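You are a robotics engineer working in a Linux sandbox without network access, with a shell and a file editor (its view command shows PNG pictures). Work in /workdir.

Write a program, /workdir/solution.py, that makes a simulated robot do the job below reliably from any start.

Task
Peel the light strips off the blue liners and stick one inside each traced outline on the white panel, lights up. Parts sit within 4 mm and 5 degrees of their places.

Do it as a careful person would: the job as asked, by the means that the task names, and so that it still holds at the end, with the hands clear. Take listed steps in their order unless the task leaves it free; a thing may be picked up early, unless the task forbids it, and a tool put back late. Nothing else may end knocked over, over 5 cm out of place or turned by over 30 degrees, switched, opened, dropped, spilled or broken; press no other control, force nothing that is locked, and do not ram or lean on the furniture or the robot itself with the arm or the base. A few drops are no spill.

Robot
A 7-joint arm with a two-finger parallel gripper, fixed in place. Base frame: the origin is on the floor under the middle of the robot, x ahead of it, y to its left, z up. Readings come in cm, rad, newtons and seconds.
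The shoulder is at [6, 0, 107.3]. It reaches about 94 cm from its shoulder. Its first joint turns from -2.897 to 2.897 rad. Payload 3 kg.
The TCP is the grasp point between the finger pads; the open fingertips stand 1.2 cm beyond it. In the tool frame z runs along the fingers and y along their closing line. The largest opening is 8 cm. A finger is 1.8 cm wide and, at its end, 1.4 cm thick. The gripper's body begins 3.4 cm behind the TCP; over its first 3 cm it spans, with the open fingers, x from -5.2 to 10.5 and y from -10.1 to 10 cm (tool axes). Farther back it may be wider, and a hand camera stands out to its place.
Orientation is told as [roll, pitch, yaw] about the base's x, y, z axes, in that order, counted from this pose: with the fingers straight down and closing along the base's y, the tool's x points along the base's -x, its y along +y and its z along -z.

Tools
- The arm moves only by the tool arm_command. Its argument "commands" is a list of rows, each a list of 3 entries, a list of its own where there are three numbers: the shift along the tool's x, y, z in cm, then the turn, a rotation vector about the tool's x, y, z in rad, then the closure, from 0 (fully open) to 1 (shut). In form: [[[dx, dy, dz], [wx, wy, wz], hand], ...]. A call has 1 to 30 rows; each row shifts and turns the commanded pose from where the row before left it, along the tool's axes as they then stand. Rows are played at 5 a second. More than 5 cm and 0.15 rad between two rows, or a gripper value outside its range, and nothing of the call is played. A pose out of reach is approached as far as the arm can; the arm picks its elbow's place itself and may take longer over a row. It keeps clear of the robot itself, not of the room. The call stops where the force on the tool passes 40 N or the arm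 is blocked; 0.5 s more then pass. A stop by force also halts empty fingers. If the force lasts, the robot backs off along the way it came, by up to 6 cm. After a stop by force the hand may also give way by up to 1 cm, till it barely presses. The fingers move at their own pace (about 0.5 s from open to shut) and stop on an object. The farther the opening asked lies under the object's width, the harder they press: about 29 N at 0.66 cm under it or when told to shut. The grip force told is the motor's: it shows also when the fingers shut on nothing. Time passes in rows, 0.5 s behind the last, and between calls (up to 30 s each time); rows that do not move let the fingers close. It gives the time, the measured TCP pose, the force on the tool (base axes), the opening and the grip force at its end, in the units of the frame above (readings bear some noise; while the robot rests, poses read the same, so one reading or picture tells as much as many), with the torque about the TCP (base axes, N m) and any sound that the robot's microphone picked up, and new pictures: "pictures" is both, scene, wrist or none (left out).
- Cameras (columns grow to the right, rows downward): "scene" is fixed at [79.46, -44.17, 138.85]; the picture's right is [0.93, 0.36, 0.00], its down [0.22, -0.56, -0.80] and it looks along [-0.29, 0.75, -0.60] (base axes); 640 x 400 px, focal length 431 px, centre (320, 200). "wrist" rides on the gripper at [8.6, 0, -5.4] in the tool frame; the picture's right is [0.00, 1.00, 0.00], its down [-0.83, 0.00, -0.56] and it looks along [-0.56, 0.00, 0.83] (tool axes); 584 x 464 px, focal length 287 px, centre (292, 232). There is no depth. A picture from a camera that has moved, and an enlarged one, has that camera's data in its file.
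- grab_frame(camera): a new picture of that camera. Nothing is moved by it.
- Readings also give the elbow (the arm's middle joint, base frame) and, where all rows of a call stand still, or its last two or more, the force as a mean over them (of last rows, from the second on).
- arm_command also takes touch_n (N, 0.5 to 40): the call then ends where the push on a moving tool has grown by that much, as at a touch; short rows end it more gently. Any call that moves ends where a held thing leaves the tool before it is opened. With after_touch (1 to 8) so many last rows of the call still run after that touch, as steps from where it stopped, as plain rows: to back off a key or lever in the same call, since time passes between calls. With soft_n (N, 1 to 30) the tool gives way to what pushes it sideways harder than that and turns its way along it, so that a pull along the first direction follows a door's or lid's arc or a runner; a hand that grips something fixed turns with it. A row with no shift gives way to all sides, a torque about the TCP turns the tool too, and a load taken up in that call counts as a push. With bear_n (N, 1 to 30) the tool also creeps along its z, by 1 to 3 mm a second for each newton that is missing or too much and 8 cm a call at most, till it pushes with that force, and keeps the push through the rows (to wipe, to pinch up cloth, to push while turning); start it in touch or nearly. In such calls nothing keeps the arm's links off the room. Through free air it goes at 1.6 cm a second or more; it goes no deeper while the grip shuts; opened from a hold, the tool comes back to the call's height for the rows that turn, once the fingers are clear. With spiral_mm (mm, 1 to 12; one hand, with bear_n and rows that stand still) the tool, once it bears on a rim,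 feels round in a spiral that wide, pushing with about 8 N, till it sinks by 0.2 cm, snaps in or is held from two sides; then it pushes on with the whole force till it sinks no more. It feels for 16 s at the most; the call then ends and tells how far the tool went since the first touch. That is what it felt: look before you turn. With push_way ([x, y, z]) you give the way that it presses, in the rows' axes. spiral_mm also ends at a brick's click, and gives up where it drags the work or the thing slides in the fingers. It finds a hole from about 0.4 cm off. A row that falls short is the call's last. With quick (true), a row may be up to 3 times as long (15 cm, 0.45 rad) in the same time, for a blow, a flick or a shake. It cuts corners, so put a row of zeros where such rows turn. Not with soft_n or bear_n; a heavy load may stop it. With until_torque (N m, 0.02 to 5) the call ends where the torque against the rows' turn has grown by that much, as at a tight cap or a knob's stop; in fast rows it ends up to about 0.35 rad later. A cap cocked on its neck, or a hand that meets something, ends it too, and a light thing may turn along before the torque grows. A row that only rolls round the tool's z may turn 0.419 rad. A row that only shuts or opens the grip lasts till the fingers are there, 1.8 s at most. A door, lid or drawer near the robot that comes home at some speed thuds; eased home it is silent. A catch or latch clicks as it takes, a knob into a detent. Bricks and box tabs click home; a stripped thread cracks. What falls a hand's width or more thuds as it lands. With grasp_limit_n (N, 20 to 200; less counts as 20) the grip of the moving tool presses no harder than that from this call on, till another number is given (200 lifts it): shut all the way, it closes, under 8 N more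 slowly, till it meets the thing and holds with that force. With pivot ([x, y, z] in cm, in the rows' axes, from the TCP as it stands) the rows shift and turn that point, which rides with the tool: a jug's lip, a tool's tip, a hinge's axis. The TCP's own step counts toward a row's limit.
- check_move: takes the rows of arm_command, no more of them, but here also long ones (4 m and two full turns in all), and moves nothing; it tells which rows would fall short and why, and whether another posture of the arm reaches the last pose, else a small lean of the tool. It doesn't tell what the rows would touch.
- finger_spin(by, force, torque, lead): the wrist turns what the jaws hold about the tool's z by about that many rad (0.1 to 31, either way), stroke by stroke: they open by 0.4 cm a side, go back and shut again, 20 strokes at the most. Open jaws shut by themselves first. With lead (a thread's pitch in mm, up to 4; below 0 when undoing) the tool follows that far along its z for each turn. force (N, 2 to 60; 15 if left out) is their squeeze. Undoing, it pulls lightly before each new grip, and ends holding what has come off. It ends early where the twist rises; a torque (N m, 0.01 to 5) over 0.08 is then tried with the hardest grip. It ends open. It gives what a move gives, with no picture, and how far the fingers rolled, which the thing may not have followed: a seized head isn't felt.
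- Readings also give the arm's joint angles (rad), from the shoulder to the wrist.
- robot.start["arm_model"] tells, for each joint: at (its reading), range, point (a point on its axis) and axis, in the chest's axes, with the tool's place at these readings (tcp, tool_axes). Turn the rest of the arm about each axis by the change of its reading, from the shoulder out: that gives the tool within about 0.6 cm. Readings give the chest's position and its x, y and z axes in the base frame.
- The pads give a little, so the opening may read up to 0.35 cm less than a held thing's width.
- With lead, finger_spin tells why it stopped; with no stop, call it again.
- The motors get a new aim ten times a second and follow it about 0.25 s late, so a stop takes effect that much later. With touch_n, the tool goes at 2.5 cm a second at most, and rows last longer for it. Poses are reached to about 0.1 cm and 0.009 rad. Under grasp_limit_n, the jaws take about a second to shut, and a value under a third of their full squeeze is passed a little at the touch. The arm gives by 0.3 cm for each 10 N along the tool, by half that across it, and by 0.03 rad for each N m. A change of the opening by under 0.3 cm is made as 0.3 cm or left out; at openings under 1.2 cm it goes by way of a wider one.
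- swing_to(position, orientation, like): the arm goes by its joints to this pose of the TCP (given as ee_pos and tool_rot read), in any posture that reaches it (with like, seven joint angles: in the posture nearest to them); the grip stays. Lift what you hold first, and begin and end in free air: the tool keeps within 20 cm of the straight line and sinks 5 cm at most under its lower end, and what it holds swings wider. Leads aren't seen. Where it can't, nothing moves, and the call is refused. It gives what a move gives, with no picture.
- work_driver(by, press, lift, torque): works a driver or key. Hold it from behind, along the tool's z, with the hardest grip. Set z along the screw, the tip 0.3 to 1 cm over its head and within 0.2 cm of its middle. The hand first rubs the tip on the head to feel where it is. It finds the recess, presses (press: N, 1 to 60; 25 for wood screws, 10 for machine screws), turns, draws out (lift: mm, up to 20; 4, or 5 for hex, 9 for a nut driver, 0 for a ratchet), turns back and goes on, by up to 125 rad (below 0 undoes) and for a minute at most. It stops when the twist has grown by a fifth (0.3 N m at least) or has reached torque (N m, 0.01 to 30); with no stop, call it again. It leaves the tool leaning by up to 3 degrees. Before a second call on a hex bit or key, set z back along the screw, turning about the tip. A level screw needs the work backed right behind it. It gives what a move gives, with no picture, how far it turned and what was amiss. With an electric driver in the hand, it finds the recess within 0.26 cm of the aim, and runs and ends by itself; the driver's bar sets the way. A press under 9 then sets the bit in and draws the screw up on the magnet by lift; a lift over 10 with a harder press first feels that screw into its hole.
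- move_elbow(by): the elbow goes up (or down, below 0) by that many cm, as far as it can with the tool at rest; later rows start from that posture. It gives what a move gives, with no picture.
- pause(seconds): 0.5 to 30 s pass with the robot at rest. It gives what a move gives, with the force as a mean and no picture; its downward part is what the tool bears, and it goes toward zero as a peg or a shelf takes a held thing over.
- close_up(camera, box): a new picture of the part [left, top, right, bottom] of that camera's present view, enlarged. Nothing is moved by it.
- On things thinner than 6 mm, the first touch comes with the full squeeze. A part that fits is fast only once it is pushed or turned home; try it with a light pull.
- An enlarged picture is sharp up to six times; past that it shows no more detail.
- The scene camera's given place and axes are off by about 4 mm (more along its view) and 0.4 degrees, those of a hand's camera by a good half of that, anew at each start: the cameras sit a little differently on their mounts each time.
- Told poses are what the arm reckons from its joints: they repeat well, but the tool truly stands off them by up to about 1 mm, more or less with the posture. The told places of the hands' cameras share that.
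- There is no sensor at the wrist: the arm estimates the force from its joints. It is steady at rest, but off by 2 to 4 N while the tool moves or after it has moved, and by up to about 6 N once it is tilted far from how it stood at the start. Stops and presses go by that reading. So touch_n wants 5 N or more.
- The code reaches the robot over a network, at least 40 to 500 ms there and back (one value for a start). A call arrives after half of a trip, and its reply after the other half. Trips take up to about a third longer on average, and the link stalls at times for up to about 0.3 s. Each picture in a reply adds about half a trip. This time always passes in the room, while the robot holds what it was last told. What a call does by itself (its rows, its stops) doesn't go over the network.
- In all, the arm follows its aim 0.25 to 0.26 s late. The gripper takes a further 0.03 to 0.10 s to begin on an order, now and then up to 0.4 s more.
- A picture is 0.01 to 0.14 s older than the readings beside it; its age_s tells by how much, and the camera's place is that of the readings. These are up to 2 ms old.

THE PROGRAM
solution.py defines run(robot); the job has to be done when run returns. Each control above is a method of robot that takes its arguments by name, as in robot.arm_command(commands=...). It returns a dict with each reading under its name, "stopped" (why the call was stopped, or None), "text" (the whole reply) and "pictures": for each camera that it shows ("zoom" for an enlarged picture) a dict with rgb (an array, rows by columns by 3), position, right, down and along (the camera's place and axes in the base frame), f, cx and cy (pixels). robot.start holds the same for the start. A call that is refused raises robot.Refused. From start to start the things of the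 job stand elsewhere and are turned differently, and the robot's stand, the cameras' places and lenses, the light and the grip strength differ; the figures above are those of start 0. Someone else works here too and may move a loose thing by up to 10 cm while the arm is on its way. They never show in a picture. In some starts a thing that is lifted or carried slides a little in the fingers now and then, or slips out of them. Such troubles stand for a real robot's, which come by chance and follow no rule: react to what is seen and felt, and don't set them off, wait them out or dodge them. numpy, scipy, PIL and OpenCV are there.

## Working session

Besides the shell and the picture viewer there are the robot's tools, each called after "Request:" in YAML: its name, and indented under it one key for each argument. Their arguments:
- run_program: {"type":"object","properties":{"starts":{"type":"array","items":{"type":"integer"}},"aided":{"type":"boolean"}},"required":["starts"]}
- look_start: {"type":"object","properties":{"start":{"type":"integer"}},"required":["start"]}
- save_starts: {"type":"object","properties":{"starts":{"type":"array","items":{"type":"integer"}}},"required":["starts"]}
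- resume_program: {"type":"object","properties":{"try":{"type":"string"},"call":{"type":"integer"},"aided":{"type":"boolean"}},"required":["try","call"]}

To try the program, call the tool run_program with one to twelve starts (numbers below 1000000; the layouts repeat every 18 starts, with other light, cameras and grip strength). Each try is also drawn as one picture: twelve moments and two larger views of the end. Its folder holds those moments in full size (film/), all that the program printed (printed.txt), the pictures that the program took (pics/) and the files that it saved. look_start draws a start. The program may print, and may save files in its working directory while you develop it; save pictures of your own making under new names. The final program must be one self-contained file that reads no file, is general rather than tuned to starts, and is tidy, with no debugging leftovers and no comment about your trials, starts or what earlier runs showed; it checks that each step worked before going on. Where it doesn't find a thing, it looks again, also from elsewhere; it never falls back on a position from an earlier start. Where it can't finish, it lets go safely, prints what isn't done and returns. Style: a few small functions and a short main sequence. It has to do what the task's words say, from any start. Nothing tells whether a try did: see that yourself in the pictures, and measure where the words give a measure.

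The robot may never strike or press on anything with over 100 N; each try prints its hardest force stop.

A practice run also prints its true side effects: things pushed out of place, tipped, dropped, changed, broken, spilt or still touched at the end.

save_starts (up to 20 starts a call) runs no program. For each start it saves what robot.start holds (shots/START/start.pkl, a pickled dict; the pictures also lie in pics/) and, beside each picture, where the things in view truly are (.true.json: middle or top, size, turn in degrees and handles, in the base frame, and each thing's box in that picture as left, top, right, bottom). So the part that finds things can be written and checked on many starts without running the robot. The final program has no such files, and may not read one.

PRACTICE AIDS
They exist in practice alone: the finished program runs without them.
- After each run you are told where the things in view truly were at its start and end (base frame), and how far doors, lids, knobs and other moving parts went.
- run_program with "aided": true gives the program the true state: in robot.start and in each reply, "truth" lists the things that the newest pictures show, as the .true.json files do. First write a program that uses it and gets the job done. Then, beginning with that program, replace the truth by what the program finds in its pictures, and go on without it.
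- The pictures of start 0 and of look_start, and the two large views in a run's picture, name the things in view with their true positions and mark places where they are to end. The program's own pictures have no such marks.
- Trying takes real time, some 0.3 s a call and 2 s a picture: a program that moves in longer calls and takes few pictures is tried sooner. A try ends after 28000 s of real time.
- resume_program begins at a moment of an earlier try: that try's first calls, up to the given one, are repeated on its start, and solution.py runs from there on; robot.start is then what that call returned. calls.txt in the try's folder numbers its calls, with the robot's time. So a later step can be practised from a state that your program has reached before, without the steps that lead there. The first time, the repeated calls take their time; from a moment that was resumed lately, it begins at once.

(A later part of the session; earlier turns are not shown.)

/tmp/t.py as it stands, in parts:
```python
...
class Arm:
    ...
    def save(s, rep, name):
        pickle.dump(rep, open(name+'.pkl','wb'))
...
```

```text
truly, at the end (base frame, cm): long light strip middle [15.9, 57.1, 74.8], turned -70.0 degrees; long light strip middle [48.2, 16.7, 74.8], turned 8.0 degrees; long light strip middle [24.5, 45.7, 74.8], turned 45.0 degrees; long light strip middle [36.4, 33.9, 74.8], turned 45.0 degrees; long light strip middle [33.4, 36.2, 74.8], turned -139.0 degrees; long light strip middle [68.5, 18.2, 74.5], turned 72.0 degrees; long light strip middle [30.5, 39.8, 74.8], turned 45.0 degrees; long light strip middle [40.0, 27.9, 74.8], turned 170.0 degrees; long light strip middle [27.5, 42.8, 74.8], turned 45.0 degrees; short light strip middle [8.1, 55.5, 74.5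], turned -85.0 degrees; short light strip middle [48.8, 25.9, 74.8], turned -146.0 degrees; short light strip middle [22.6, 48.4, 74.8], turned -149.0 degrees; underline light strip middle [64.5, 23.5, 74.8], turned 45.0 degrees; lettering leaflet middle [72.4, 61.2, 87.3], turned -53.0 degrees
go [ 15.48  35.76 112.  ] -> [15.51, 35.74, 112.0] [0.0, -0.002, 0.003] F [-0.7, -0.1, 0.0] T [-0.19, 0.09, 0.06] open 8.01 0.0 None t 1.7
go [ 44.03  45.75 114.48] -> [44.04, 45.76, 114.38] [-0.002, 0.347, 0.876] F [0.2, -1.1, -0.2] T [0.02, 0.26, 0.1] open 8.01 0.1 None t 4.2
liner 32.831275939941406 38.466575622558594 13.081474304199219 53.740108489990234 45.0
go [19.18 62.49 95.97] -> [19.07, 62.46, 96.08] [-0.005, 0.44, 1.285] F [-0.6, -0.5, 1.2] T [0.01, 0.06, 0.01] open 8.01 0.2 None t 6.8
go [38.5  44.13 95.97] -> [38.55, 43.98, 95.79] [0.007, 0.436, 0.786] F [-1.0, -0.8, 1.7] T [-0.08, 0.2, -0.05] open 8.01 0.0 None t 9.2
go [60.53 21.58 96.48] -> [60.39, 21.82, 96.4] [-0.002, 0.351, 0.183] F [-1.1, 0.0, -0.5] T [-0.27, 0.05, 0.23] open 8.01 0.0 None t 12.5
go [54.77 40.61 88.69] -> [54.87, 40.5, 88.82] [-0.002, 0.174, 0.784] F [-0.2, -0.2, 1.2] T [0.06, 0.28, 0.1] open 8.01 0.0 None t 15.3
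go [34.97 60.41 88.69] -> [34.88, 60.32, 88.74] [-0.005, 0.176, 0.787] F [-0.7, -0.1, 0.6] T [-0.06, 0.12, 0.1] open 8.01 0.1 None t 17.7
go [29.78 45.91 93.1 ] -> [29.82, 45.92, 92.99] [0.002, 0.007, -0.716] F [-0.8, -0.2, 0.6] T [0.04, 0.03, 0.1] open 8.01 0.1 None t 21.2
go [40.28 35.42 93.1 ] -> [40.3, 35.42, 93.21] [0.002, 0.004, 2.291] F [-1.4, 1.5, 1.5] T [-0.11, 0.1, 0.05] open 8.01 0.1 None t 26.6

start 4: the program ran to its end; ended at 26 s after 10 calls; force stops 0; side effects: none; picture: runs/008_start4/film.png
truly, at the start (base frame, cm): long light strip middle [19.3, 51.3, 74.7], turned 130.0 degrees; long light strip middle [56.9, 9.3, 74.5], turned 49.0 degrees; long light strip middle [31.6, 38.7, 74.8], turned 45.0 degrees; long light strip middle [43.5, 26.8, 74.8], turned 45.0 degrees; long light strip middle [25.7, 44.6, 74.8], turned 45.0 degrees; long light strip middle [50.9, 20.1, 74.8], turned 16.0 degrees; long light strip middle [39.6, 19.1, 74.5], turned -37.0 degrees; long light strip middle [46.5, 23.8, 74.8], turned 45.0 degrees; long light strip middle [33.8, 31.1, 74.8], turned 25.0 degrees; short light strip middle [25.4, 39.9, 74.8], turned 28.0 degrees; short light strip middle [66.4, 16.7, 74.7], turned -172.0 degrees; short light strip middle [40.5, 29.8, 74.8], turned 45.0 degrees; underline light strip middle [71.6, 16.4, 74.8], turned 45.0 degrees
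truly, at the end (base frame, cm): long light strip middle [19.3, 51.3, 74.7], turned 130.0 degrees; long light strip middle [56.9, 9.3, 74.5], turned 49.0 degrees; long light strip middle [31.6, 38.7, 74.8], turned 45.0 degrees; long light strip middle [43.5, 26.8, 74.8], turned 45.0 degrees; long light strip middle [25.7, 44.6, 74.8], turned 45.0 degrees; long light strip middle [50.9, 20.1, 74.8], turned 16.0 degrees; long light strip middle [39.6, 19.1, 74.5], turned -37.0 degrees; long light strip middle [46.5, 23.8, 74.8], turned 45.0 degrees; long light strip middle [33.8, 31.1, 74.8], turned 25.0 degrees; short light strip middle [25.4, 39.9, 74.8], turned 28.0 degrees; short light strip middle [40.5, 29.8, 74.8], turned 45.0 degrees; underline light strip middle [71.6, 16.4, 74.8], turned 45.0 degrees
go [ 38.62  13.91 112.  ] -> [38.58, 13.85, 112.06] [0.0, -0.002, 0.0] F [-0.6, 0.2, 0.3] T [-0.07, -0.05, 0.02] open 8.0 0.1 None t 1.2
go [ 55.37  35.32 114.48] -> [55.38, 35.45, 114.38] [0.003, 0.352, 0.623] F [-0.9, 0.2, -0.7] T [0.02, -0.04, 0.04] open 8.0 0.0 None t 3.5
liner 39.55943298339844 31.365398406982422 13.348136901855469 53.791786193847656 44.61023330688475
go [26.07 55.49 95.97] -> [26.1, 55.45, 95.86] [-0.007, 0.438, 1.274] F [-0.5, 0.7, -0.5] T [-0.06, -0.04, 0.12] open 8.0 0.1 None t 6.1
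go [45.26 36.99 95.97] -> [45.3, 37.01, 95.89] [0.012, 0.436, 0.785] F [-0.4, -1.3, -1.0] T [0.07, 0.03, -0.09] open 8.0 0.0 None t 8.2
go [67.14 14.3  96.48] -> [67.11, 14.31, 96.69] [-0.002, 0.349, 0.176] F [-0.6, -1.0, -0.3] T [0.05, 0.04, -0.15] open 8.0 0.2 None t 11.4
go [61.52 33.36 88.69] -> [61.55, 33.24, 88.61] [-0.002, 0.171, 0.78] F [-0.2, 0.9, -0.5] T [-0.12, 0.02, -0.08] open 8.0 0.1 None t 14.0
go [41.85 53.29 88.69] -> [41.87, 53.3, 88.59] [-0.002, 0.176, 0.777] F [-0.5, 0.1, 0.0] T [-0.07, 0.03, 0.0] open 8.0 0.0 None t 16.2
go [36.56 38.83 93.1 ] -> [36.61, 38.88, 93.17] [-0.004, 0.005, -0.717] F [0.7, 1.0, -0.6] T [-0.12, 0.15, -0.07] open 8.0 0.1 None t 20.0
go [46.98 28.26 93.1 ] -> [46.92, 28.28, 93.19] [-0.004, 0.005, 2.277] F [-0.7, 1.4, 0.5] T [-0.17, 0.04, -0.03] open 8.0 0.0 None t 25.3

start 23: the program ran to its end; ended at 25 s after 10 calls; force stops 0; side effects: none; picture: runs/008_start23/film.png
truly, at the start (base frame, cm): long light strip middle [9.7, 50.1, 74.5], turned -116.0 degrees; long light strip middle [42.4, 20.9, 74.8], turned 45.0 degrees; long light strip middle [20.6, 31.0, 74.5], turned 138.0 degrees; long light strip middle [32.5, 26.7, 74.8], turned -7.0 degrees; long light strip middle [18.6, 44.6, 74.8], turned 45.0 degrees; long light strip middle [48.3, 14.9, 74.8], turned 45.0 degrees; long light strip middle [30.3, 34.2, 74.8], turned -137.0 degrees; long light strip middle [39.4, 23.8, 74.8], turned 45.0 degrees; long light strip middle [27.5, 35.7, 74.8], turned 45.0 degrees; short light strip middle [18.7, 39.8, 74.8], turned -118.0 degrees; short light strip middle [59.4, 17.5, 74.6], turned 28.0 degrees; short light strip middle [53.6, 13.9, 74.7], turned 157.0 degrees; underline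 light strip middle [69.7, 10.9, 74.7], turned -168.0 degrees; lettering leaflet middle [64.7, 57.9, 87.3], turned -49.0 degrees
truly, at the end (base frame, cm): long light strip middle [9.7, 50.1, 74.5], turned -116.0 degrees; long light strip middle [42.4, 20.9, 74.8], turned 45.0 degrees; long light strip middle [20.6, 31.0, 74.5], turned 138.0 degrees; long light strip middle [32.5, 26.7, 74.8], turned -7.0 degrees; long light strip middle [18.6, 44.6, 74.8], turned 45.0 degrees; long light strip middle [48.3, 14.9, 74.8], turned 45.0 degrees; long light strip middle [30.3, 34.2, 74.8], turned -137.0 degrees; long light strip middle [39.4, 23.8, 74.8], turned 45.0 degrees; long light strip middle [27.5, 35.7, 74.8], turned 45.0 degrees; short light strip middle [18.7, 39.8, 74.8], turned -118.0 degrees; short light strip middle [59.4, 17.5, 74.6], turned 28.0 degrees; short light strip middle [53.6, 13.9, 74.7], turned 157.0 degrees; underline light strip middle [69.7, 10.9, 74.7], turned -168.0 degrees; lettering leaflet middle [64.7, 57.9, 87.3], turned -49.0 degrees
go [ 43.07  22.3  112.  ] -> [43.1, 22.25, 111.96] [0.0, 0.0, 0.0] F [0.5, 0.9, -0.4] T [-0.08, 0.14, -0.14] open 8.0 0.1 None t 1.5
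go [ 49.49  35.88 113.48] -> [49.49, 35.84, 113.56] [0.005, 0.347, 0.695] F [1.6, 2.6, 0.0] T [-0.31, 0.23, 0.02] open 8.0 0.2 None t 3.3
liner 39.87023162841797 28.43706703186035 31.558578491210938 72.85294342041016 65.70903778076172
go [18.6  46.08 94.97] -> [18.62, 46.17, 94.8] [0.002, 0.443, 1.648] F [-0.7, 2.1, -1.6] T [-0.41, -0.21, 0.07] open 8.0 0.0 None t 6.0
go [43.17 35.74 94.97] -> [43.13, 35.57, 95.04] [0.0, 0.433, 1.138] F [0.1, 0.6, -0.5] T [-0.23, 0.08, 0.03] open 8.0 0.0 None t 7.9
go [71.75 22.44 95.48] -> [71.85, 22.65, 95.5] [-0.003, 0.346, 0.55] F [-0.6, 0.9, -0.7] T [-0.04, -0.09, 0.03] open 8.0 0.0 None t 10.8
go [59.64 38.2  87.69] -> [59.69, 38.14, 87.79] [0.007, 0.175, 1.148] F [1.0, 0.6, -2.2] T [-0.16, 0.07, -0.05] open 8.0 0.0 None t 13.3
go [34.12 49.72 87.69] -> [34.05, 49.75, 87.56] [-0.005, 0.18, 1.143] F [0.0, 1.7, -1.9] T [-0.36, -0.02, -0.02] open 8.0 0.0 None t 15.4
go [34.38 34.32 92.1 ] -> [34.46, 34.21, 92.03] [0.005, 0.002, -0.347] F [0.1, -0.4, -1.7] T [0.02, -0.02, -0.14] open 8.0 0.1 None t 18.5
go [47.91 28.22 92.1 ] -> [47.77, 28.26, 92.09] [0.002, -0.002, 2.641] F [1.1, 1.5, -1.7] T [-0.21, 0.14, -0.15] open 8.0 0.1 None t 24.4

start 6: the program ran to its end; ended at 25 s after 10 calls; force stops 0; side effects: none; picture: runs/008_start6/film.png
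truly, at the start (base frame, cm): long light strip middle [10.7, 41.2, 74.5], turned -49.0 degrees; long light strip middle [48.6, 3.3, 74.5], turned -50.0 degrees; long light strip middle [28.1, 35.1, 74.8], turned 45.0 degrees; long light strip middle [39.9, 23.3, 74.8], turned 45.0 degrees; long light strip middle [13.3, 51.2, 74.5], turned 45.0 degrees; long light strip middle [53.3, 10.9, 74.8], turned 46.0 degrees; long light strip middle [34.0, 29.2, 74.8], turned 45.0 degrees; long light strip middle [24.2, 36.3, 74.8], turned 51.0 degrees; long light strip middle [31.0, 32.2, 74.8], turned 45.0 degrees; short light strip middle [16.3, 49.1, 74.5], turned -112.0 degrees; short light strip middle [36.4, 14.8, 74.5], turned -30.0 degrees; short light strip middle [50.6, 16.7, 74.8], turned 110.0 degrees; underline light strip middle [73.9, 16.3, 74.8], turned 29.0 degrees
truly, at the end (base frame, cm): long light strip middle [10.7, 41.2, 74.5], turned -49.0 degrees; long light strip middle [48.6, 3.3, 74.5], turned -50.0 degrees; long light strip middle [28.1, 35.1, 74.8], turned 45.0 degrees; long light strip middle [39.9, 23.3, 74.8], turned 45.0 degrees; long light strip middle [13.3, 51.2, 74.5], turned 45.0 degrees; long light strip middle [53.3, 10.9, 74.8], turned 46.0 degrees; long light strip middle [34.0, 29.2, 74.8], turned 45.0 degrees; long light strip middle [24.2, 36.3, 74.8], turned 51.0 degrees; long light strip middle [31.0, 32.2, 74.8], turned 45.0 degrees; short light strip middle [16.3, 49.1, 74.5], turned -112.0 degrees; short light strip middle [36.4, 14.8, 74.5], turned -30.0 degrees; short light strip middle [50.6, 16.7, 74.8], turned 110.0 degrees; underline light strip middle [73.9, 16.3, 74.8], turned 29.0 degrees; lettering leaflet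 middle [60.3, 66.5, 87.3], turned -45.0 degrees
go [ 42.17  23.72 112.  ] -> [42.19, 23.7, 111.98] [0.0, -0.002, 0.0] F [-0.2, 0.0, 0.4] T [-0.08, 0.07, -0.18] open 8.0 0.2 None t 1.4
go [ 54.82  30.81 112.48] -> [54.83, 30.82, 112.49] [0.007, 0.351, 0.565] F [-0.8, -0.4, -1.0] T [0.09, -0.09, -0.06] open 8.0 0.0 None t 3.1
liner 35.68113708496094 28.23489761352539 13.612759590148926 54.89903259277344 44.562637329101555
go [22.21 52.37 93.97] -> [22.32, 52.21, 93.71] [-0.011, 0.443, 1.272] F [-0.8, -1.3, -2.0] T [0.09, -0.2, -0.02] open 8.0 0.1 None t 5.8
go [41.39 33.86 93.97] -> [41.28, 33.96, 93.88] [0.005, 0.437, 0.782] F [-1.4, 0.1, -1.2] T [0.03, -0.17, 0.04] open 8.0 0.0 None t 8.6
go [63.25 11.14 94.48] -> [63.33, 11.11, 94.44] [0.005, 0.349, 0.176] F [-0.2, 0.3, -2.1] T [0.08, 0.09, -0.07] open 8.0 0.0 None t 10.9
go [57.64 30.21 86.69] -> [57.64, 30.03, 86.64] [-0.002, 0.178, 0.778] F [-2.0, -0.4, -1.8] T [0.04, -0.26, 0.0] open 8.0 0.1 None t 13.4
go [37.99 50.16 86.69] -> [37.92, 50.12, 86.69] [-0.004, 0.178, 0.778] F [-2.2, -0.6, -0.1] T [0.15, -0.25, 0.1] open 8.0 0.0 None t 15.6
go [32.69 35.7  91.1 ] -> [32.69, 35.86, 90.95] [0.005, 0.004, -0.717] F [0.0, -1.4, 2.9] T [0.21, -0.02, -0.06] open 8.0 0.2 None t 19.2
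go [43.1  25.13 91.1 ] -> [43.08, 25.03, 91.12] [0.0, 0.0, 2.277] F [-2.0, -0.1, 0.3] T [0.17, -0.3, 0.11] open 8.0 0.0 None t 24.4

start 25: the program ran to its end; ended at 27 s after 10 calls; force stops 0; side effects: none; picture: runs/008_start25/film.png
truly, at the start (base frame, cm): long light strip middle [25.4, 61.2, 74.5], turned -96.0 degrees; long light strip middle [53.3, 25.9, 74.8], turned -154.0 degrees; long light strip middle [38.7, 45.7, 74.8], turned 45.0 degrees; long light strip middle [50.6, 33.9, 74.8], turned 45.0 degrees; long light strip middle [35.4, 55.4, 74.8], turned 101.0 degrees; long light strip middle [62.4, 22.0, 74.8], turned 45.0 degrees; long light strip middle [44.6, 39.8, 74.8], turned 45.0 degrees; long light strip middle [68.1, 18.3, 74.7], turned -151.0 degrees; long light strip middle [41.6, 42.8, 74.8], turned 45.0 degrees; short light strip middle [31.8, 45.0, 74.8], turned -119.0 degrees; short light strip middle [59.5, 25.0, 74.8], turned 45.0 degrees; short light strip middle [47.6, 36.8, 74.8], turned 45.0 degrees; underline light strip middle [84.6, 22.3, 74.7], turned -155.0 degrees
truly, at the end (base frame, cm): long light strip middle [25.4, 61.2, 74.5], turned -96.0 degrees; long light strip middle [53.3, 25.9, 74.8], turned -154.0 degrees; long light strip middle [38.7, 45.7, 74.8], turned 45.0 degrees; long light strip middle [50.6, 33.9, 74.8], turned 45.0 degrees; long light strip middle [35.4, 55.4, 74.8], turned 101.0 degrees; long light strip middle [62.4, 22.0, 74.8], turned 45.0 degrees; long light strip middle [44.6, 39.8, 74.8], turned 45.0 degrees; long light strip middle [68.1, 18.3, 74.7], turned -151.0 degrees; long light strip middle [41.6, 42.8, 74.8], turned 45.0 degrees; short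 light strip middle [31.8, 45.0, 74.8], turned -119.0 degrees; short light strip middle [59.5, 25.0, 74.8], turned 45.0 degrees; short light strip middle [47.6, 36.8, 74.8], turned 45.0 degrees; underline light strip middle [84.6, 22.3, 74.7], turned -155.0 degrees; lettering leaflet middle [81.6, 68.8, 87.3], turned -46.0 degrees
go [ 47.5    9.74 112.  ] -> [47.45, 9.77, 112.01] [0.0, 0.0, 0.0] F [2.7, 1.9, -0.7] T [-0.26, 0.27, -0.07] open 7.99 0.0 None t 1.9
go [ 58.41  46.19 114.48] -> [57.55, 43.5, 114.21] [-0.007, 0.323, 0.669] F [0.5, -1.9, 1.5] T [0.11, -0.04, -0.09] open 7.99 0.0 None t 4.9
liner 46.60253143310547 38.72224807739258 12.727922439575195 52.6794548034668 45.0
go [32.95 62.75 95.97] -> [33.07, 62.75, 95.98] [-0.005, 0.436, 1.283] F [2.6, 1.1, 1.5] T [0.02, 0.12, -0.12] open 7.99 0.1 None t 8.0
go [52.27 44.39 95.97] -> [52.15, 44.36, 95.88] [0.005, 0.438, 0.788] F [0.7, 1.8, 0.2] T [-0.3, -0.06, -0.03] open 7.99 0.0 None t 10.3
go [74.3  21.84 96.48] -> [74.31, 21.78, 96.49] [0.002, 0.355, 0.178] F [1.9, -0.7, -1.5] T [0.04, 0.19, -0.17] open 7.99 0.1 None t 12.9
go [68.55 40.87 88.69] -> [68.51, 40.83, 88.61] [-0.007, 0.176, 0.791] F [3.0, -0.6, 1.2] T [0.1, 0.26, -0.16] open 7.99 0.0 None t 15.0
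go [48.75 60.66 88.69] -> [48.73, 60.59, 88.68] [-0.003, 0.175, 0.78] F [1.6, -0.1, 1.0] T [-0.03, 0.1, -0.04] open 7.99 0.1 None t 17.4
go [43.55 46.17 93.1 ] -> [43.64, 46.18, 93.06] [0.007, 0.004, -0.712] F [2.1, 1.0, 2.3] T [-0.07, 0.32, -0.15] open 7.99 0.0 None t 20.7
go [54.05 35.67 93.1 ] -> [54.06, 35.75, 93.17] [0.004, 0.003, 2.293] F [0.8, 0.7, -1.1] T [-0.11, 0.16, 0.01] open 7.99 0.1 None t 26.1

start 8: the program ran to its end; ended at 29 s after 10 calls; force stops 0; side effects: none; picture: runs/008_start8/film.png
truly, at the start (base frame, cm): long light strip middle [19.4, 49.9, 74.5], turned -47.0 degrees; long light strip middle [49.4, 13.8, 74.8], turned 45.0 degrees; long light strip middle [31.6, 31.6, 74.8], turned 45.0 degrees; long light strip middle [27.7, 35.6, 74.8], turned 49.0 degrees; long light strip middle [25.7, 37.5, 74.8], turned 45.0 degrees; long light strip middle [56.1, 3.7, 74.8], turned 104.0 degrees; long light strip middle [37.5, 25.7, 74.8], turned 45.0 degrees; long light strip middle [46.5, 16.8, 74.8], turned 45.0 degrees; long light strip middle [34.6, 28.6, 74.8], turned 45.0 degrees; short light strip middle [15.1, 46.2, 74.5], turned 110.0 degrees; short light strip middle [52.4, 10.8, 74.8], turned 45.0 degrees; short light strip middle [23.8, 27.7, 74.5], turned 132.0 degrees; underline light strip middle [78.1, 5.4, 74.7], turned 101.0 degrees
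truly, at the end (base frame, cm): long light strip middle [19.4, 49.9, 74.5], turned -47.0 degrees; long light strip middle [49.4, 13.8, 74.8], turned 45.0 degrees; long light strip middle [31.6, 31.6, 74.8], turned 45.0 degrees; long light strip middle [27.7, 35.6, 74.8], turned 49.0 degrees; long light strip middle [25.7, 37.5, 74.8], turned 45.0 degrees; long light strip middle [56.1, 3.7, 74.8], turned 104.0 degrees; long light strip middle [37.5, 25.7, 74.8], turned 45.0 degrees; long light strip middle [46.5, 16.8, 74.8], turned 45.0 degrees; long light strip middle [34.6, 28.6, 74.8], turned 45.0 degrees; short light strip middle [15.1, 46.2, 74.5], turned 110.0 degrees; short light strip middle [52.4, 10.8, 74.8], turned 45.0 degrees; short light strip middle [23.8, 27.7, 74.5], turned 132.0 degrees; underline light strip middle [78.1, 5.4, 74.7], turned 101.0 degrees; lettering leaflet middle [76.0, 49.9, 87.3], turned -55.0 degrees
go [ 53.1    4.64 112.  ] -> [53.08, 4.65, 111.99] [0.0, 0.002, 0.002] F [-1.6, -1.4, -0.5] T [0.19, -0.18, -0.14] open 8.0 0.0 None t 1.2
go [ 55.29  27.75 116.48] -> [55.26, 27.73, 116.54] [-0.004, 0.349, 0.511] F [-0.4, -1.7, 0.7] T [0.26, -0.03, -0.3] open 8.0 0.0 None t 3.2
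liner 47.17548370361328 21.115840911865234 29.33100700378418 67.46217346191406 65.63755035400389
go [25.93 38.79 97.97] -> [25.92, 38.88, 98.0] [0.005, 0.437, 1.649] F [0.4, -3.4, 0.6] T [0.21, 0.01, -0.23] open 8.0 0.0 None t 6.2
go [50.48 28.41 97.97] -> [50.41, 28.46, 97.98] [0.0, 0.431, 1.142] F [0.2, -0.7, 0.2] T [0.09, -0.08, -0.21] open 8.0 0.1 None t 9.1
go [79.04 15.08 98.48] -> [76.33, 16.44, 98.45] [-0.004, 0.356, 0.606] F [-1.6, -1.0, -0.9] T [-0.02, -0.12, -0.22] open 8.0 0.0 None t 12.6
go [66.95 30.86 90.69] -> [67.12, 30.67, 90.69] [0.003, 0.173, 1.147] F [-0.9, -1.5, 0.4] T [0.19, -0.07, -0.21] open 8.0 0.1 None t 15.8
go [41.45 42.41 90.69] -> [41.49, 42.51, 90.61] [-0.002, 0.175, 1.145] F [-0.6, 0.2, -1.2] T [-0.19, -0.07, -0.17] open 8.0 0.0 None t 18.3
go [41.7  27.01 95.1 ] -> [41.74, 27.01, 95.08] [0.002, 0.002, -0.363] F [-0.6, -0.1, -0.1] T [-0.01, -0.07, -0.18] open 8.0 0.1 None t 21.5
go [55.22 20.89 95.1 ] -> [55.12, 21.1, 95.17] [0.005, 0.002, 2.653] F [-1.3, -1.1, -0.2] T [-0.01, -0.18, -0.23] open 8.0 0.0 None t 27.8

start 27: the program ran to its end; ended at 26 s after 10 calls; force stops 0; side effects: none; picture: runs/008_start27/film.png
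truly, at the start (base frame, cm): long light strip middle [25.5, 48.1, 74.5], turned -2.0 degrees; long light strip middle [61.1, 11.7, 74.8], turned -136.0 degrees; long light strip middle [33.5, 33.1, 74.6], turned -49.0 degrees; long light strip middle [54.1, 23.3, 74.8], turned 45.0 degrees; long light strip middle [38.7, 38.7, 74.8], turned -163.0 degrees; long light strip middle [65.1, 4.9, 74.8], turned 6.0 degrees; long light strip middle [48.2, 29.2, 74.8], turned 45.0 degrees; long light strip middle [57.1, 20.3, 74.8], turned 45.0 degrees; long light strip middle [45.2, 32.2, 74.8], turned 45.0 degrees; short light strip middle [43.5, 21.7, 74.5], turned -29.0 degrees; short light strip middle [76.7, 12.1, 74.7], turned -148.0 degrees; short light strip middle [36.2, 47.0, 74.8], turned 175.0 degrees; underline light strip middle [91.9, 11.9, 74.7], turned 132.0 degrees
truly, at the end (base frame, cm): long light strip middle [25.5, 48.1, 74.5], turned -2.0 degrees; long light strip middle [61.1, 11.7, 74.8], turned -136.0 degrees; long light strip middle [33.5, 33.1, 74.6], turned -49.0 degrees; long light strip middle [54.1, 23.3, 74.8], turned 45.0 degrees; long light strip middle [38.7, 38.7, 74.8], turned -163.0 degrees; long light strip middle [65.1, 4.9, 74.8], turned 6.0 degrees; long light strip middle [48.2, 29.2, 74.8], turned 45.0 degrees; long light strip middle [57.1, 20.3, 74.8], turned 45.0 degrees; long light strip middle [45.2, 32.2, 74.8], turned 45.0 degrees; short light strip middle [43.5, 21.7, 74.5], turned -29.0 degrees; short light strip middle [76.7, 12.1, 74.7], turned -148.0 degrees; short light strip middle [36.2, 47.0, 74.8], turned 175.0 degrees; underline light strip middle [91.9, 11.9, 74.7], turned 132.0 degrees; lettering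 leaflet middle [74.9, 63.2, 87.3], turned -51.0 degrees
go [ 44.11  -3.46 112.  ] -> [44.09, -3.49, 112.05] [0.0, -0.002, -0.002] F [-0.6, -1.2, -0.1] T [0.17, -0.05, -0.1] open 7.99 0.1 None t 1.7
go [ 64.73  30.5  114.98] -> [64.75, 30.55, 114.93] [0.0, 0.349, 0.475] F [0.8, -0.4, 0.1] T [0.11, 0.14, -0.1] open 7.99 0.1 None t 4.9
liner 61.494384765625 31.735950469970703 33.94112014770508 62.578948974609375 45.0
go [47.84 55.76 96.47] -> [47.82, 55.7, 96.57] [0.004, 0.434, 1.292] F [1.2, -0.6, 1.5] T [0.3, 0.17, -0.03] open 7.99 0.1 None t 7.6
go [67.16 37.4  96.47] -> [64.41, 39.65, 96.38] [-0.007, 0.432, 0.845] F [1.6, 0.1, -0.1] T [0.05, 0.22, 0.01] open 7.99 0.2 None t 10.4
go [89.19 14.85 96.98] -> [65.09, 38.7, 96.38] [-0.007, 0.432, 0.827] F [1.8, -0.8, -0.1] T [0.04, 0.34, 0.05] open 7.99 0.0 None t 11.8
go [83.44 33.88 89.19] -> [65.53, 38.46, 96.26] [-0.005, 0.421, 0.818] F [0.8, -1.0, 1.2] T [0.21, 0.2, -0.06] open 7.99 0.0 None t 13.2
go [63.64 53.68 89.19] -> [64.86, 43.05, 94.03] [-0.005, 0.337, 0.81] F [-0.4, -0.8, 0.7] T [0.15, 0.03, 0.04] open 7.99 0.0 None t 15.4
go [58.44 39.18 93.6 ] -> [58.32, 39.22, 93.58] [-0.007, -0.001, -0.712] F [1.7, -1.3, 0.9] T [0.28, 0.09, 0.05] open 7.99 0.1 None t 19.7
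go [68.94 28.69 93.6 ] -> [69.0, 28.72, 93.58] [-0.005, 0.002, 2.286] F [0.1, -0.6, 1.7] T [0.14, 0.07, -0.04] open 7.99 0.1 None t 25.2

start 28: the program ran to its end; ended at 27 s after 10 calls; force stops 0; side effects: none; picture: runs/008_start28/film.png
truly, at the start (base frame, cm): long light strip middle [22.3, 59.4, 74.5], turned 38.0 degrees; long light strip middle [67.7, 16.6, 74.8], turned 44.0 degrees; long light strip middle [38.7, 45.8, 74.8], turned 45.0 degrees; long light strip middle [50.6, 33.9, 74.8], turned 45.0 degrees; long light strip middle [30.0, 43.3, 74.5], turned 130.0 degrees; long light strip middle [59.5, 20.9, 74.8], turned 60.0 degrees; long light strip middle [26.3, 53.3, 74.8], turned 34.0 degrees; long light strip middle [53.5, 30.9, 74.8], turned 45.0 degrees; long light strip middle [39.9, 33.2, 74.5], turned -44.0 degrees; short light strip middle [33.8, 48.1, 74.8], turned -126.0 degrees; short light strip middle [63.8, 17.7, 74.7], turned 36.0 degrees; short light strip middle [47.6, 36.8, 74.8], turned 45.0 degrees; underline light strip middle [86.4, 26.9, 74.8], turned 72.0 degrees
truly, at the end (base frame, cm): long light strip middle [22.3, 59.4, 74.5], turned 38.0 degrees; long light strip middle [67.7, 16.6, 74.8], turned 44.0 degrees; long light strip middle [38.7, 45.8, 74.8], turned 45.0 degrees; long light strip middle [50.6, 33.9, 74.8], turned 45.0 degrees; long light strip middle [30.0, 43.3, 74.5], turned 130.0 degrees; long light strip middle [59.5, 20.9, 74.8], turned 60.0 degrees; long light strip middle [26.3, 53.3, 74.8], turned 34.0 degrees; long light strip middle [53.5, 30.9, 74.8], turned 45.0 degrees; long light strip middle [39.9, 33.2, 74.5], turned -44.0 degrees; short light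 strip middle [33.8, 48.1, 74.8], turned -126.0 degrees; short light strip middle [63.8, 17.7, 74.7], turned 36.0 degrees; short light strip middle [47.6, 36.8, 74.8], turned 45.0 degrees; underline light strip middle [86.4, 26.9, 74.8], turned 72.0 degrees; lettering leaflet middle [77.1, 72.2, 87.3], turned -40.0 degrees
go [ 10.94  41.37 112.  ] -> [10.96, 41.34, 112.06] [0.002, 0.0, 0.0] F [-1.7, -1.0, -1.9] T [0.02, -0.03, -0.13] open 8.0 0.0 None t 1.6
go [ 63.28  43.39 113.98] -> [58.33, 43.17, 113.65] [-0.014, 0.317, 0.583] F [0.1, -1.1, -1.1] T [0.04, 0.1, 0.11] open 8.0 0.2 None t 4.9
liner 46.42460632324219 39.11852264404297 13.1361083984375 53.41913986206055 45.424404144287095
go [32.6  63.04 95.47] -> [32.57, 63.02, 95.7] [-0.004, 0.438, 1.295] F [-0.6, -2.8, 0.7] T [0.12, 0.02, -0.1] open 8.0 0.0 None t 7.7
go [52.05 44.83 95.47] -> [52.0, 44.78, 95.24] [0.01, 0.438, 0.792] F [-0.6, 0.2, -1.6] T [-0.16, 0.23, 0.07] open 8.0 0.1 None t 9.6
go [74.24 22.44 95.98] -> [74.19, 22.62, 96.01] [-0.004, 0.344, 0.195] F [0.0, -1.4, -0.4] T [0.2, 0.07, 0.02] open 8.0 0.1 None t 12.7
go [68.35 41.42 88.19] -> [68.53, 41.29, 88.39] [0.003, 0.171, 0.794] F [-1.6, -2.4, -1.0] T [0.15, 0.12, -0.03] open 8.0 0.0 None t 15.2
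go [48.41 61.08 88.19] -> [48.33, 61.08, 88.16] [0.003, 0.173, 0.792] F [-0.7, -2.0, -1.9] T [0.18, 0.02, -0.03] open 8.0 0.0 None t 17.4
go [43.32 46.54 92.6 ] -> [43.27, 46.61, 92.63] [0.0, -0.002, -0.714] F [-1.6, -0.6, -1.3] T [0.09, 0.02, -0.08] open 8.0 0.0 None t 20.4
go [53.89 36.12 92.6 ] -> [53.96, 36.25, 92.7] [0.005, 0.0, 2.298] F [-0.8, 0.2, -1.0] T [0.01, -0.02, -0.06] open 8.0 0.0 None t 26.2

start 29: the program ran to its end; ended at 17 s after 10 calls; force stops 0; side effects: none; picture: runs/008_start29/film.png
truly, at the start (base frame, cm): long light strip middle [21.4, 58.1, 74.5], turned 15.0 degrees; long light strip middle [82.5, 13.9, 74.5], turned -91.0 degrees; long light strip middle [34.0, 49.9, 74.8], turned -74.0 degrees; long light strip middle [48.2, 32.2, 74.8], turned -129.0 degrees; long light strip middle [21.2, 43.7, 74.5], turned -44.0 degrees; long light strip middle [59.4, 13.4, 74.8], turned -91.0 degrees; long light strip middle [41.1, 36.3, 74.8], turned 45.0 degrees; long light strip middle [50.0, 27.4, 74.8], turned 45.0 degrees; long light strip middle [38.1, 39.2, 74.8], turned 45.0 degrees; short light strip middle [27.6, 47.4, 74.8], turned -26.0 degrees; short light strip middle [58.2, 24.3, 74.8], turned -61.0 degrees; short light strip middle [44.1, 34.4, 74.8], turned 61.0 degrees; underline light strip middle [75.1, 19.9, 74.8], turned 45.0 degrees
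truly, at the end (base frame, cm): long light strip middle [21.4, 58.1, 74.5], turned 15.0 degrees; long light strip middle [82.5, 13.9, 74.5], turned -91.0 degrees; long light strip middle [34.0, 49.9, 74.8], turned -74.0 degrees; long light strip middle [48.2, 32.2, 74.8], turned -129.0 degrees; long light strip middle [21.2, 43.7, 74.5], turned -44.0 degrees; long light strip middle [59.4, 13.4, 74.8], turned -91.0 degrees; long light strip middle [41.1, 36.3, 74.8], turned 45.0 degrees; long light strip middle [50.0, 27.4, 74.8], turned 45.0 degrees; long light strip middle [38.1, 39.2, 74.8], turned 45.0 degrees; short light strip middle [27.6, 47.4, 74.8], turned -26.0 degrees; short light strip middle [58.2, 24.3, 74.8], turned -61.0 degrees; short light strip middle [44.1, 34.4, 74.8], turned 61.0 degrees; underline light strip middle [75.1, 19.9, 74.8], turned 45.0 degrees; lettering leaflet middle [78.1, 64.7, 87.3], turned -52.0 degrees
go [  7.44  36.65 112.  ] -> [7.42, 36.66, 112.09] [0.003, 0.0, 0.002] F [-1.0, -0.1, -0.2] T [-0.09, 0.05, 0.07] open 8.01 0.2 None t 1.1
go [ 56.95  40.15 114.48] -> [57.0, 40.1, 114.35] [-0.004, 0.351, 0.665] F [-0.7, -0.3, -0.5] T [-0.16, 0.12, 0.23] open 8.01 0.0 None t 5.0
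liner 50.82134246826172 32.083335876464844 30.86969757080078 70.38787841796875 65.55604553222659
go [29.6  49.79 95.97] -> [29.59, 49.8, 96.11] [0.003, 0.436, 1.646] F [0.3, 0.9, 0.4] T [-0.31, 0.14, 0.06] open 8.01 0.1 None t 8.0
go [54.14 39.38 95.97] -> [54.23, 39.38, 95.91] [0.005, 0.434, 1.146] F [-1.5, -0.2, -0.6] T [-0.33, 0.02, 0.23] open 8.01 0.0 None t 10.0
go [82.68 26.   96.48] -> [70.61, 31.56, 96.39] [-0.007, 0.379, 0.792] F [-0.4, 2.4, 1.4] T [-0.36, 0.08, 0.25] open 8.01 0.1 None t 12.9
go [70.61 41.8  88.69] -> [70.62, 41.65, 88.58] [0.004, 0.181, 1.14] F [-0.5, -0.6, 1.2] T [-0.06, -0.09, 0.1] open 8.01 0.0 None t 14.1
go [45.12 53.38 88.69] -> [69.38, 42.43, 88.56] [0.004, 0.178, 1.138] F [0.6, -1.3, 1.4] T [-0.03, 0.07, 0.1] open 8.01 0.1 None t 14.9
go [45.35 37.98 93.1 ] -> [69.26, 42.49, 88.58] [0.004, 0.178, 1.139] F [-0.1, 0.9, 0.7] T [-0.22, 0.04, 0.08] open 8.01 0.0 None t 15.8
go [58.86 31.84 93.1 ] -> [69.33, 42.4, 88.67] [0.003, 0.178, 1.149] F [-0.1, 0.2, 2.4] T [-0.12, 0.15, 0.09] open 8.01 0.0 None t 16.6
```

```bash
cd /workdir; python3 -c "
import pickle,numpy as np
from PIL import Image
W=Image.new('RGB',(438*4,348*3))
for i,s in enumerate([0, 19, 2, 21, 4, 23, 6, 25, 8, 27, 28, 29]):
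    p,_=pickle.load(open(f'runs/008_start{s}/survey.pkl','rb'))
    W.paste(Image.fromarray(p['lookout']['rgb']).resize((438,348),Image.LANCZOS),((i%4)*438,(i//4)*348))
W.save('pics/a.png')
W=Image.new('RGB',(584*3,464*2))
p,_=pickle.load(open(f'runs/008_start19/survey.pkl','rb'))
for i,n in enumerate(['l0','l1','l2','o0','y0','y1']):
    W.paste(Image.fromarray(p[n]['rgb']),((i%3)*584,(i//3)*464))
W.save('pics/b.png')
"
```

```text
(no output)
```

View /workdir/pics/a.png

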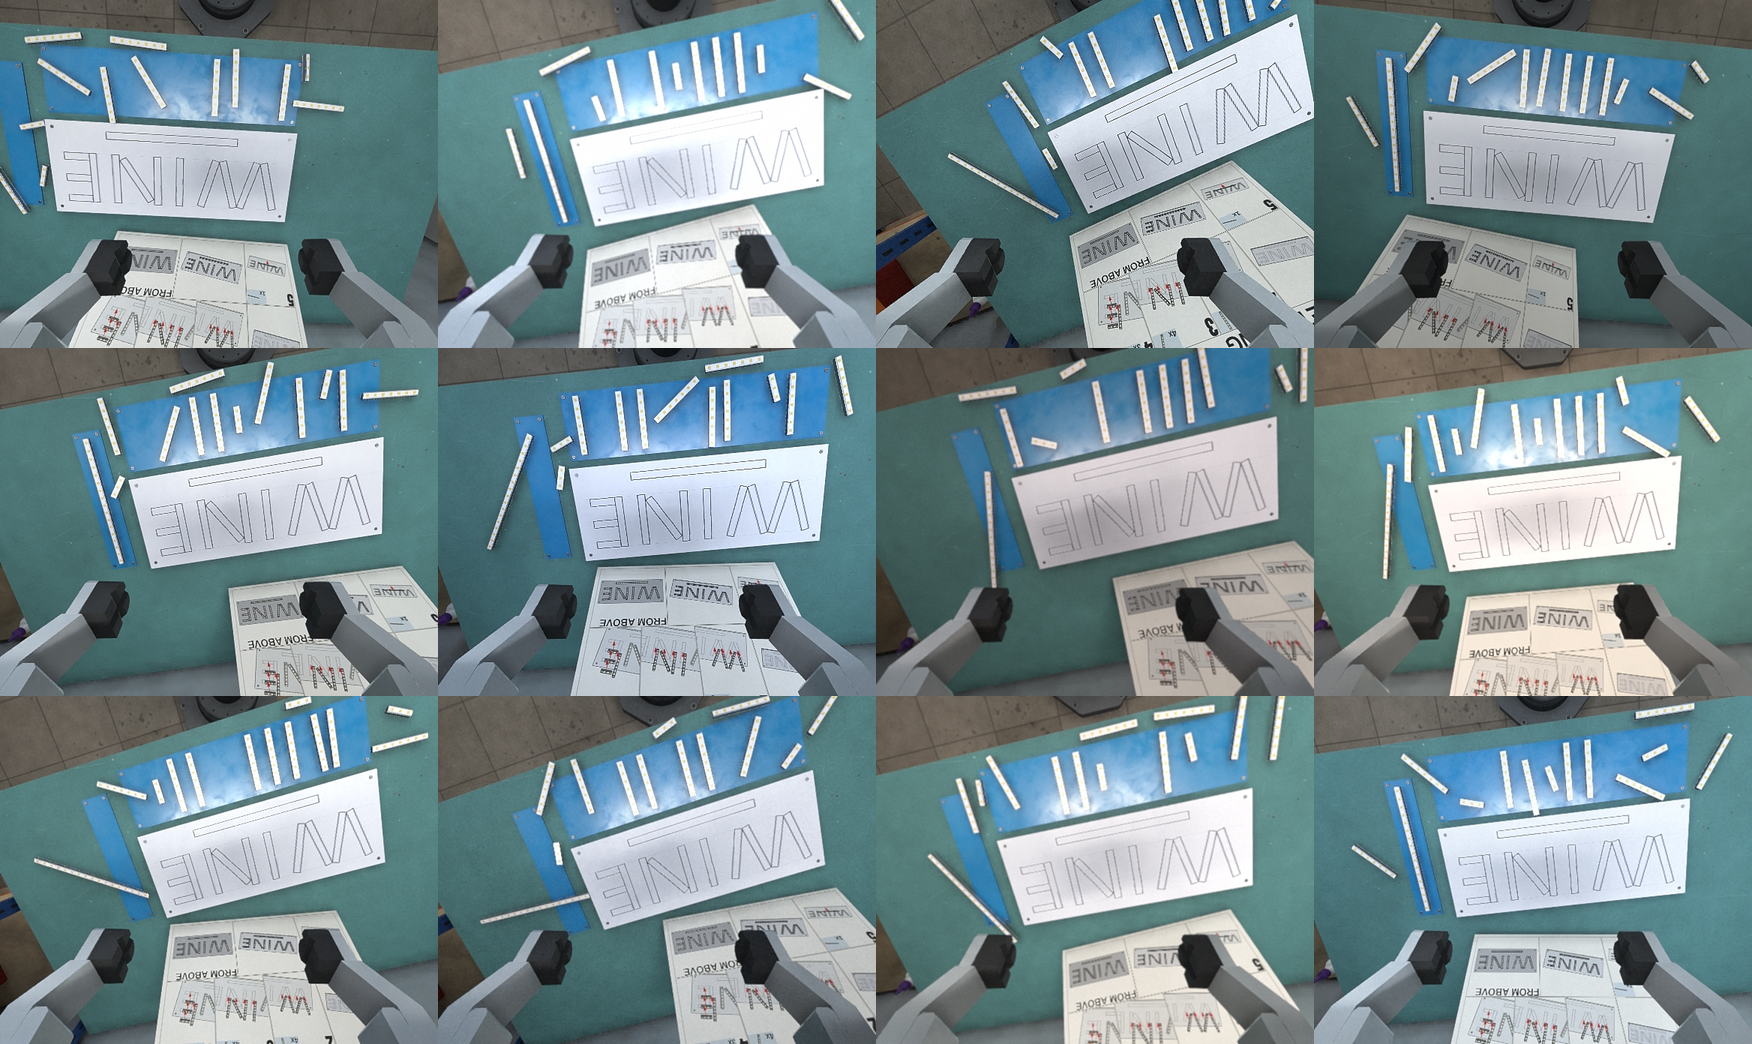

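View /workdir/pics/b.png

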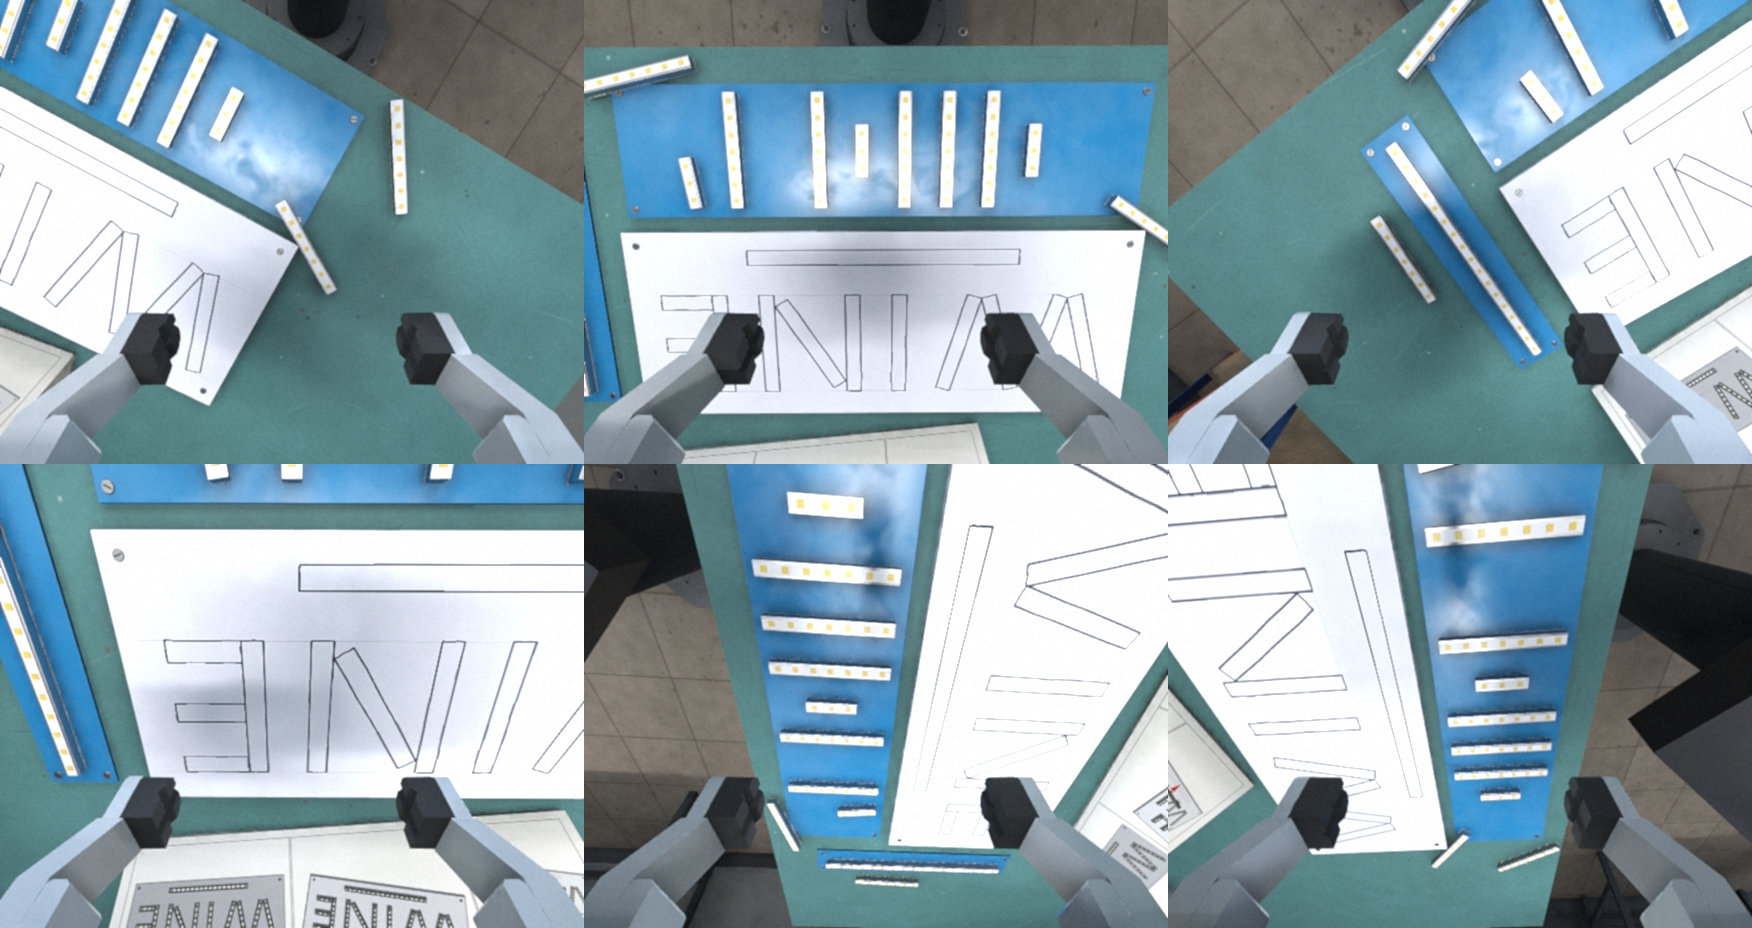

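```bash
cd /workdir; cat > dev/leds.py <<'EOF'
def find_leds(pic):
    """Pixel centres and areas of the small yellow patches in a picture."""
    rgb = cv2.GaussianBlur(pic['rgb'].astype(np.float32), (0, 0), 0.8) + 12
    r, g, b = cv2.split(np.log(rgb))
    grey = (np.abs(r - b) < 0.3) & (np.abs(g - r) < 0.15) & (b > np.percentile(b, 60))
    yellow = np.minimum(r, g) - b
    yellow -= np.median(yellow[grey]) if grey.any() else 0
    yellow[(r - g > 0.28) | (g - r > 0.12)] = 0
    count, labels, stats, _ = cv2.connectedComponentsWithStats((yellow > 0.075).astype(np.uint8))
    found = []
    for k in range(1, count):
        x, y, w, h, area = stats[k]
        if area < 3 or max(w, h) > 45 or min(x, y) == 0 or y + h == yellow.shape[0] or x + w == yellow.shape[1]:
            continue
        box = np.s_[y:y + h, x:x + w]
        patch = np.where(labels[box] == k, yellow[box], 0)
        peak = patch.max()
        if peak < 0.11:
            continue
        weight = np.clip(patch / peak - 0.35, 0, 0.3)
        vs, us = np.mgrid[box]
        found.append([(us * weight).sum() / weight.sum(), (vs * weight).sum() / weight.sum(), weight.sum() / 0.3, peak])
    return np.array(found).reshape(-1, 4)
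EOF
cat dev/base.py dev/coarse.py dev/leds.py > /tmp/t.py; cat >> /tmp/t.py <<'EOF'
import json
from PIL import Image
W=Image.new('RGB',(584*3,464*3)); i=0
for s,n in [(19,'l1'),(19,'y0'),(19,'l2'),(25,'l1'),(25,'l0'),(28,'y1'),(6,'l1'),(6,'l2'),(8,'y0')]:
    p,_=pickle.load(open(f'runs/008_start{s}/survey.pkl','rb'))
    im=p[n]['rgb'].copy()
    for u,v,a,pk in find_leds(p[n]): cv2.circle(im,(int(round(u)),int(round(v))),6,(255,0,0) if pk>0.2 else (255,0,255),1)
    W.paste(Image.fromarray(im),((i%3)*584,(i//3)*464)); i+=1
W.save('pics/a.png')
EOF
python3 /tmp/t.py
```

```text
(no output)
```

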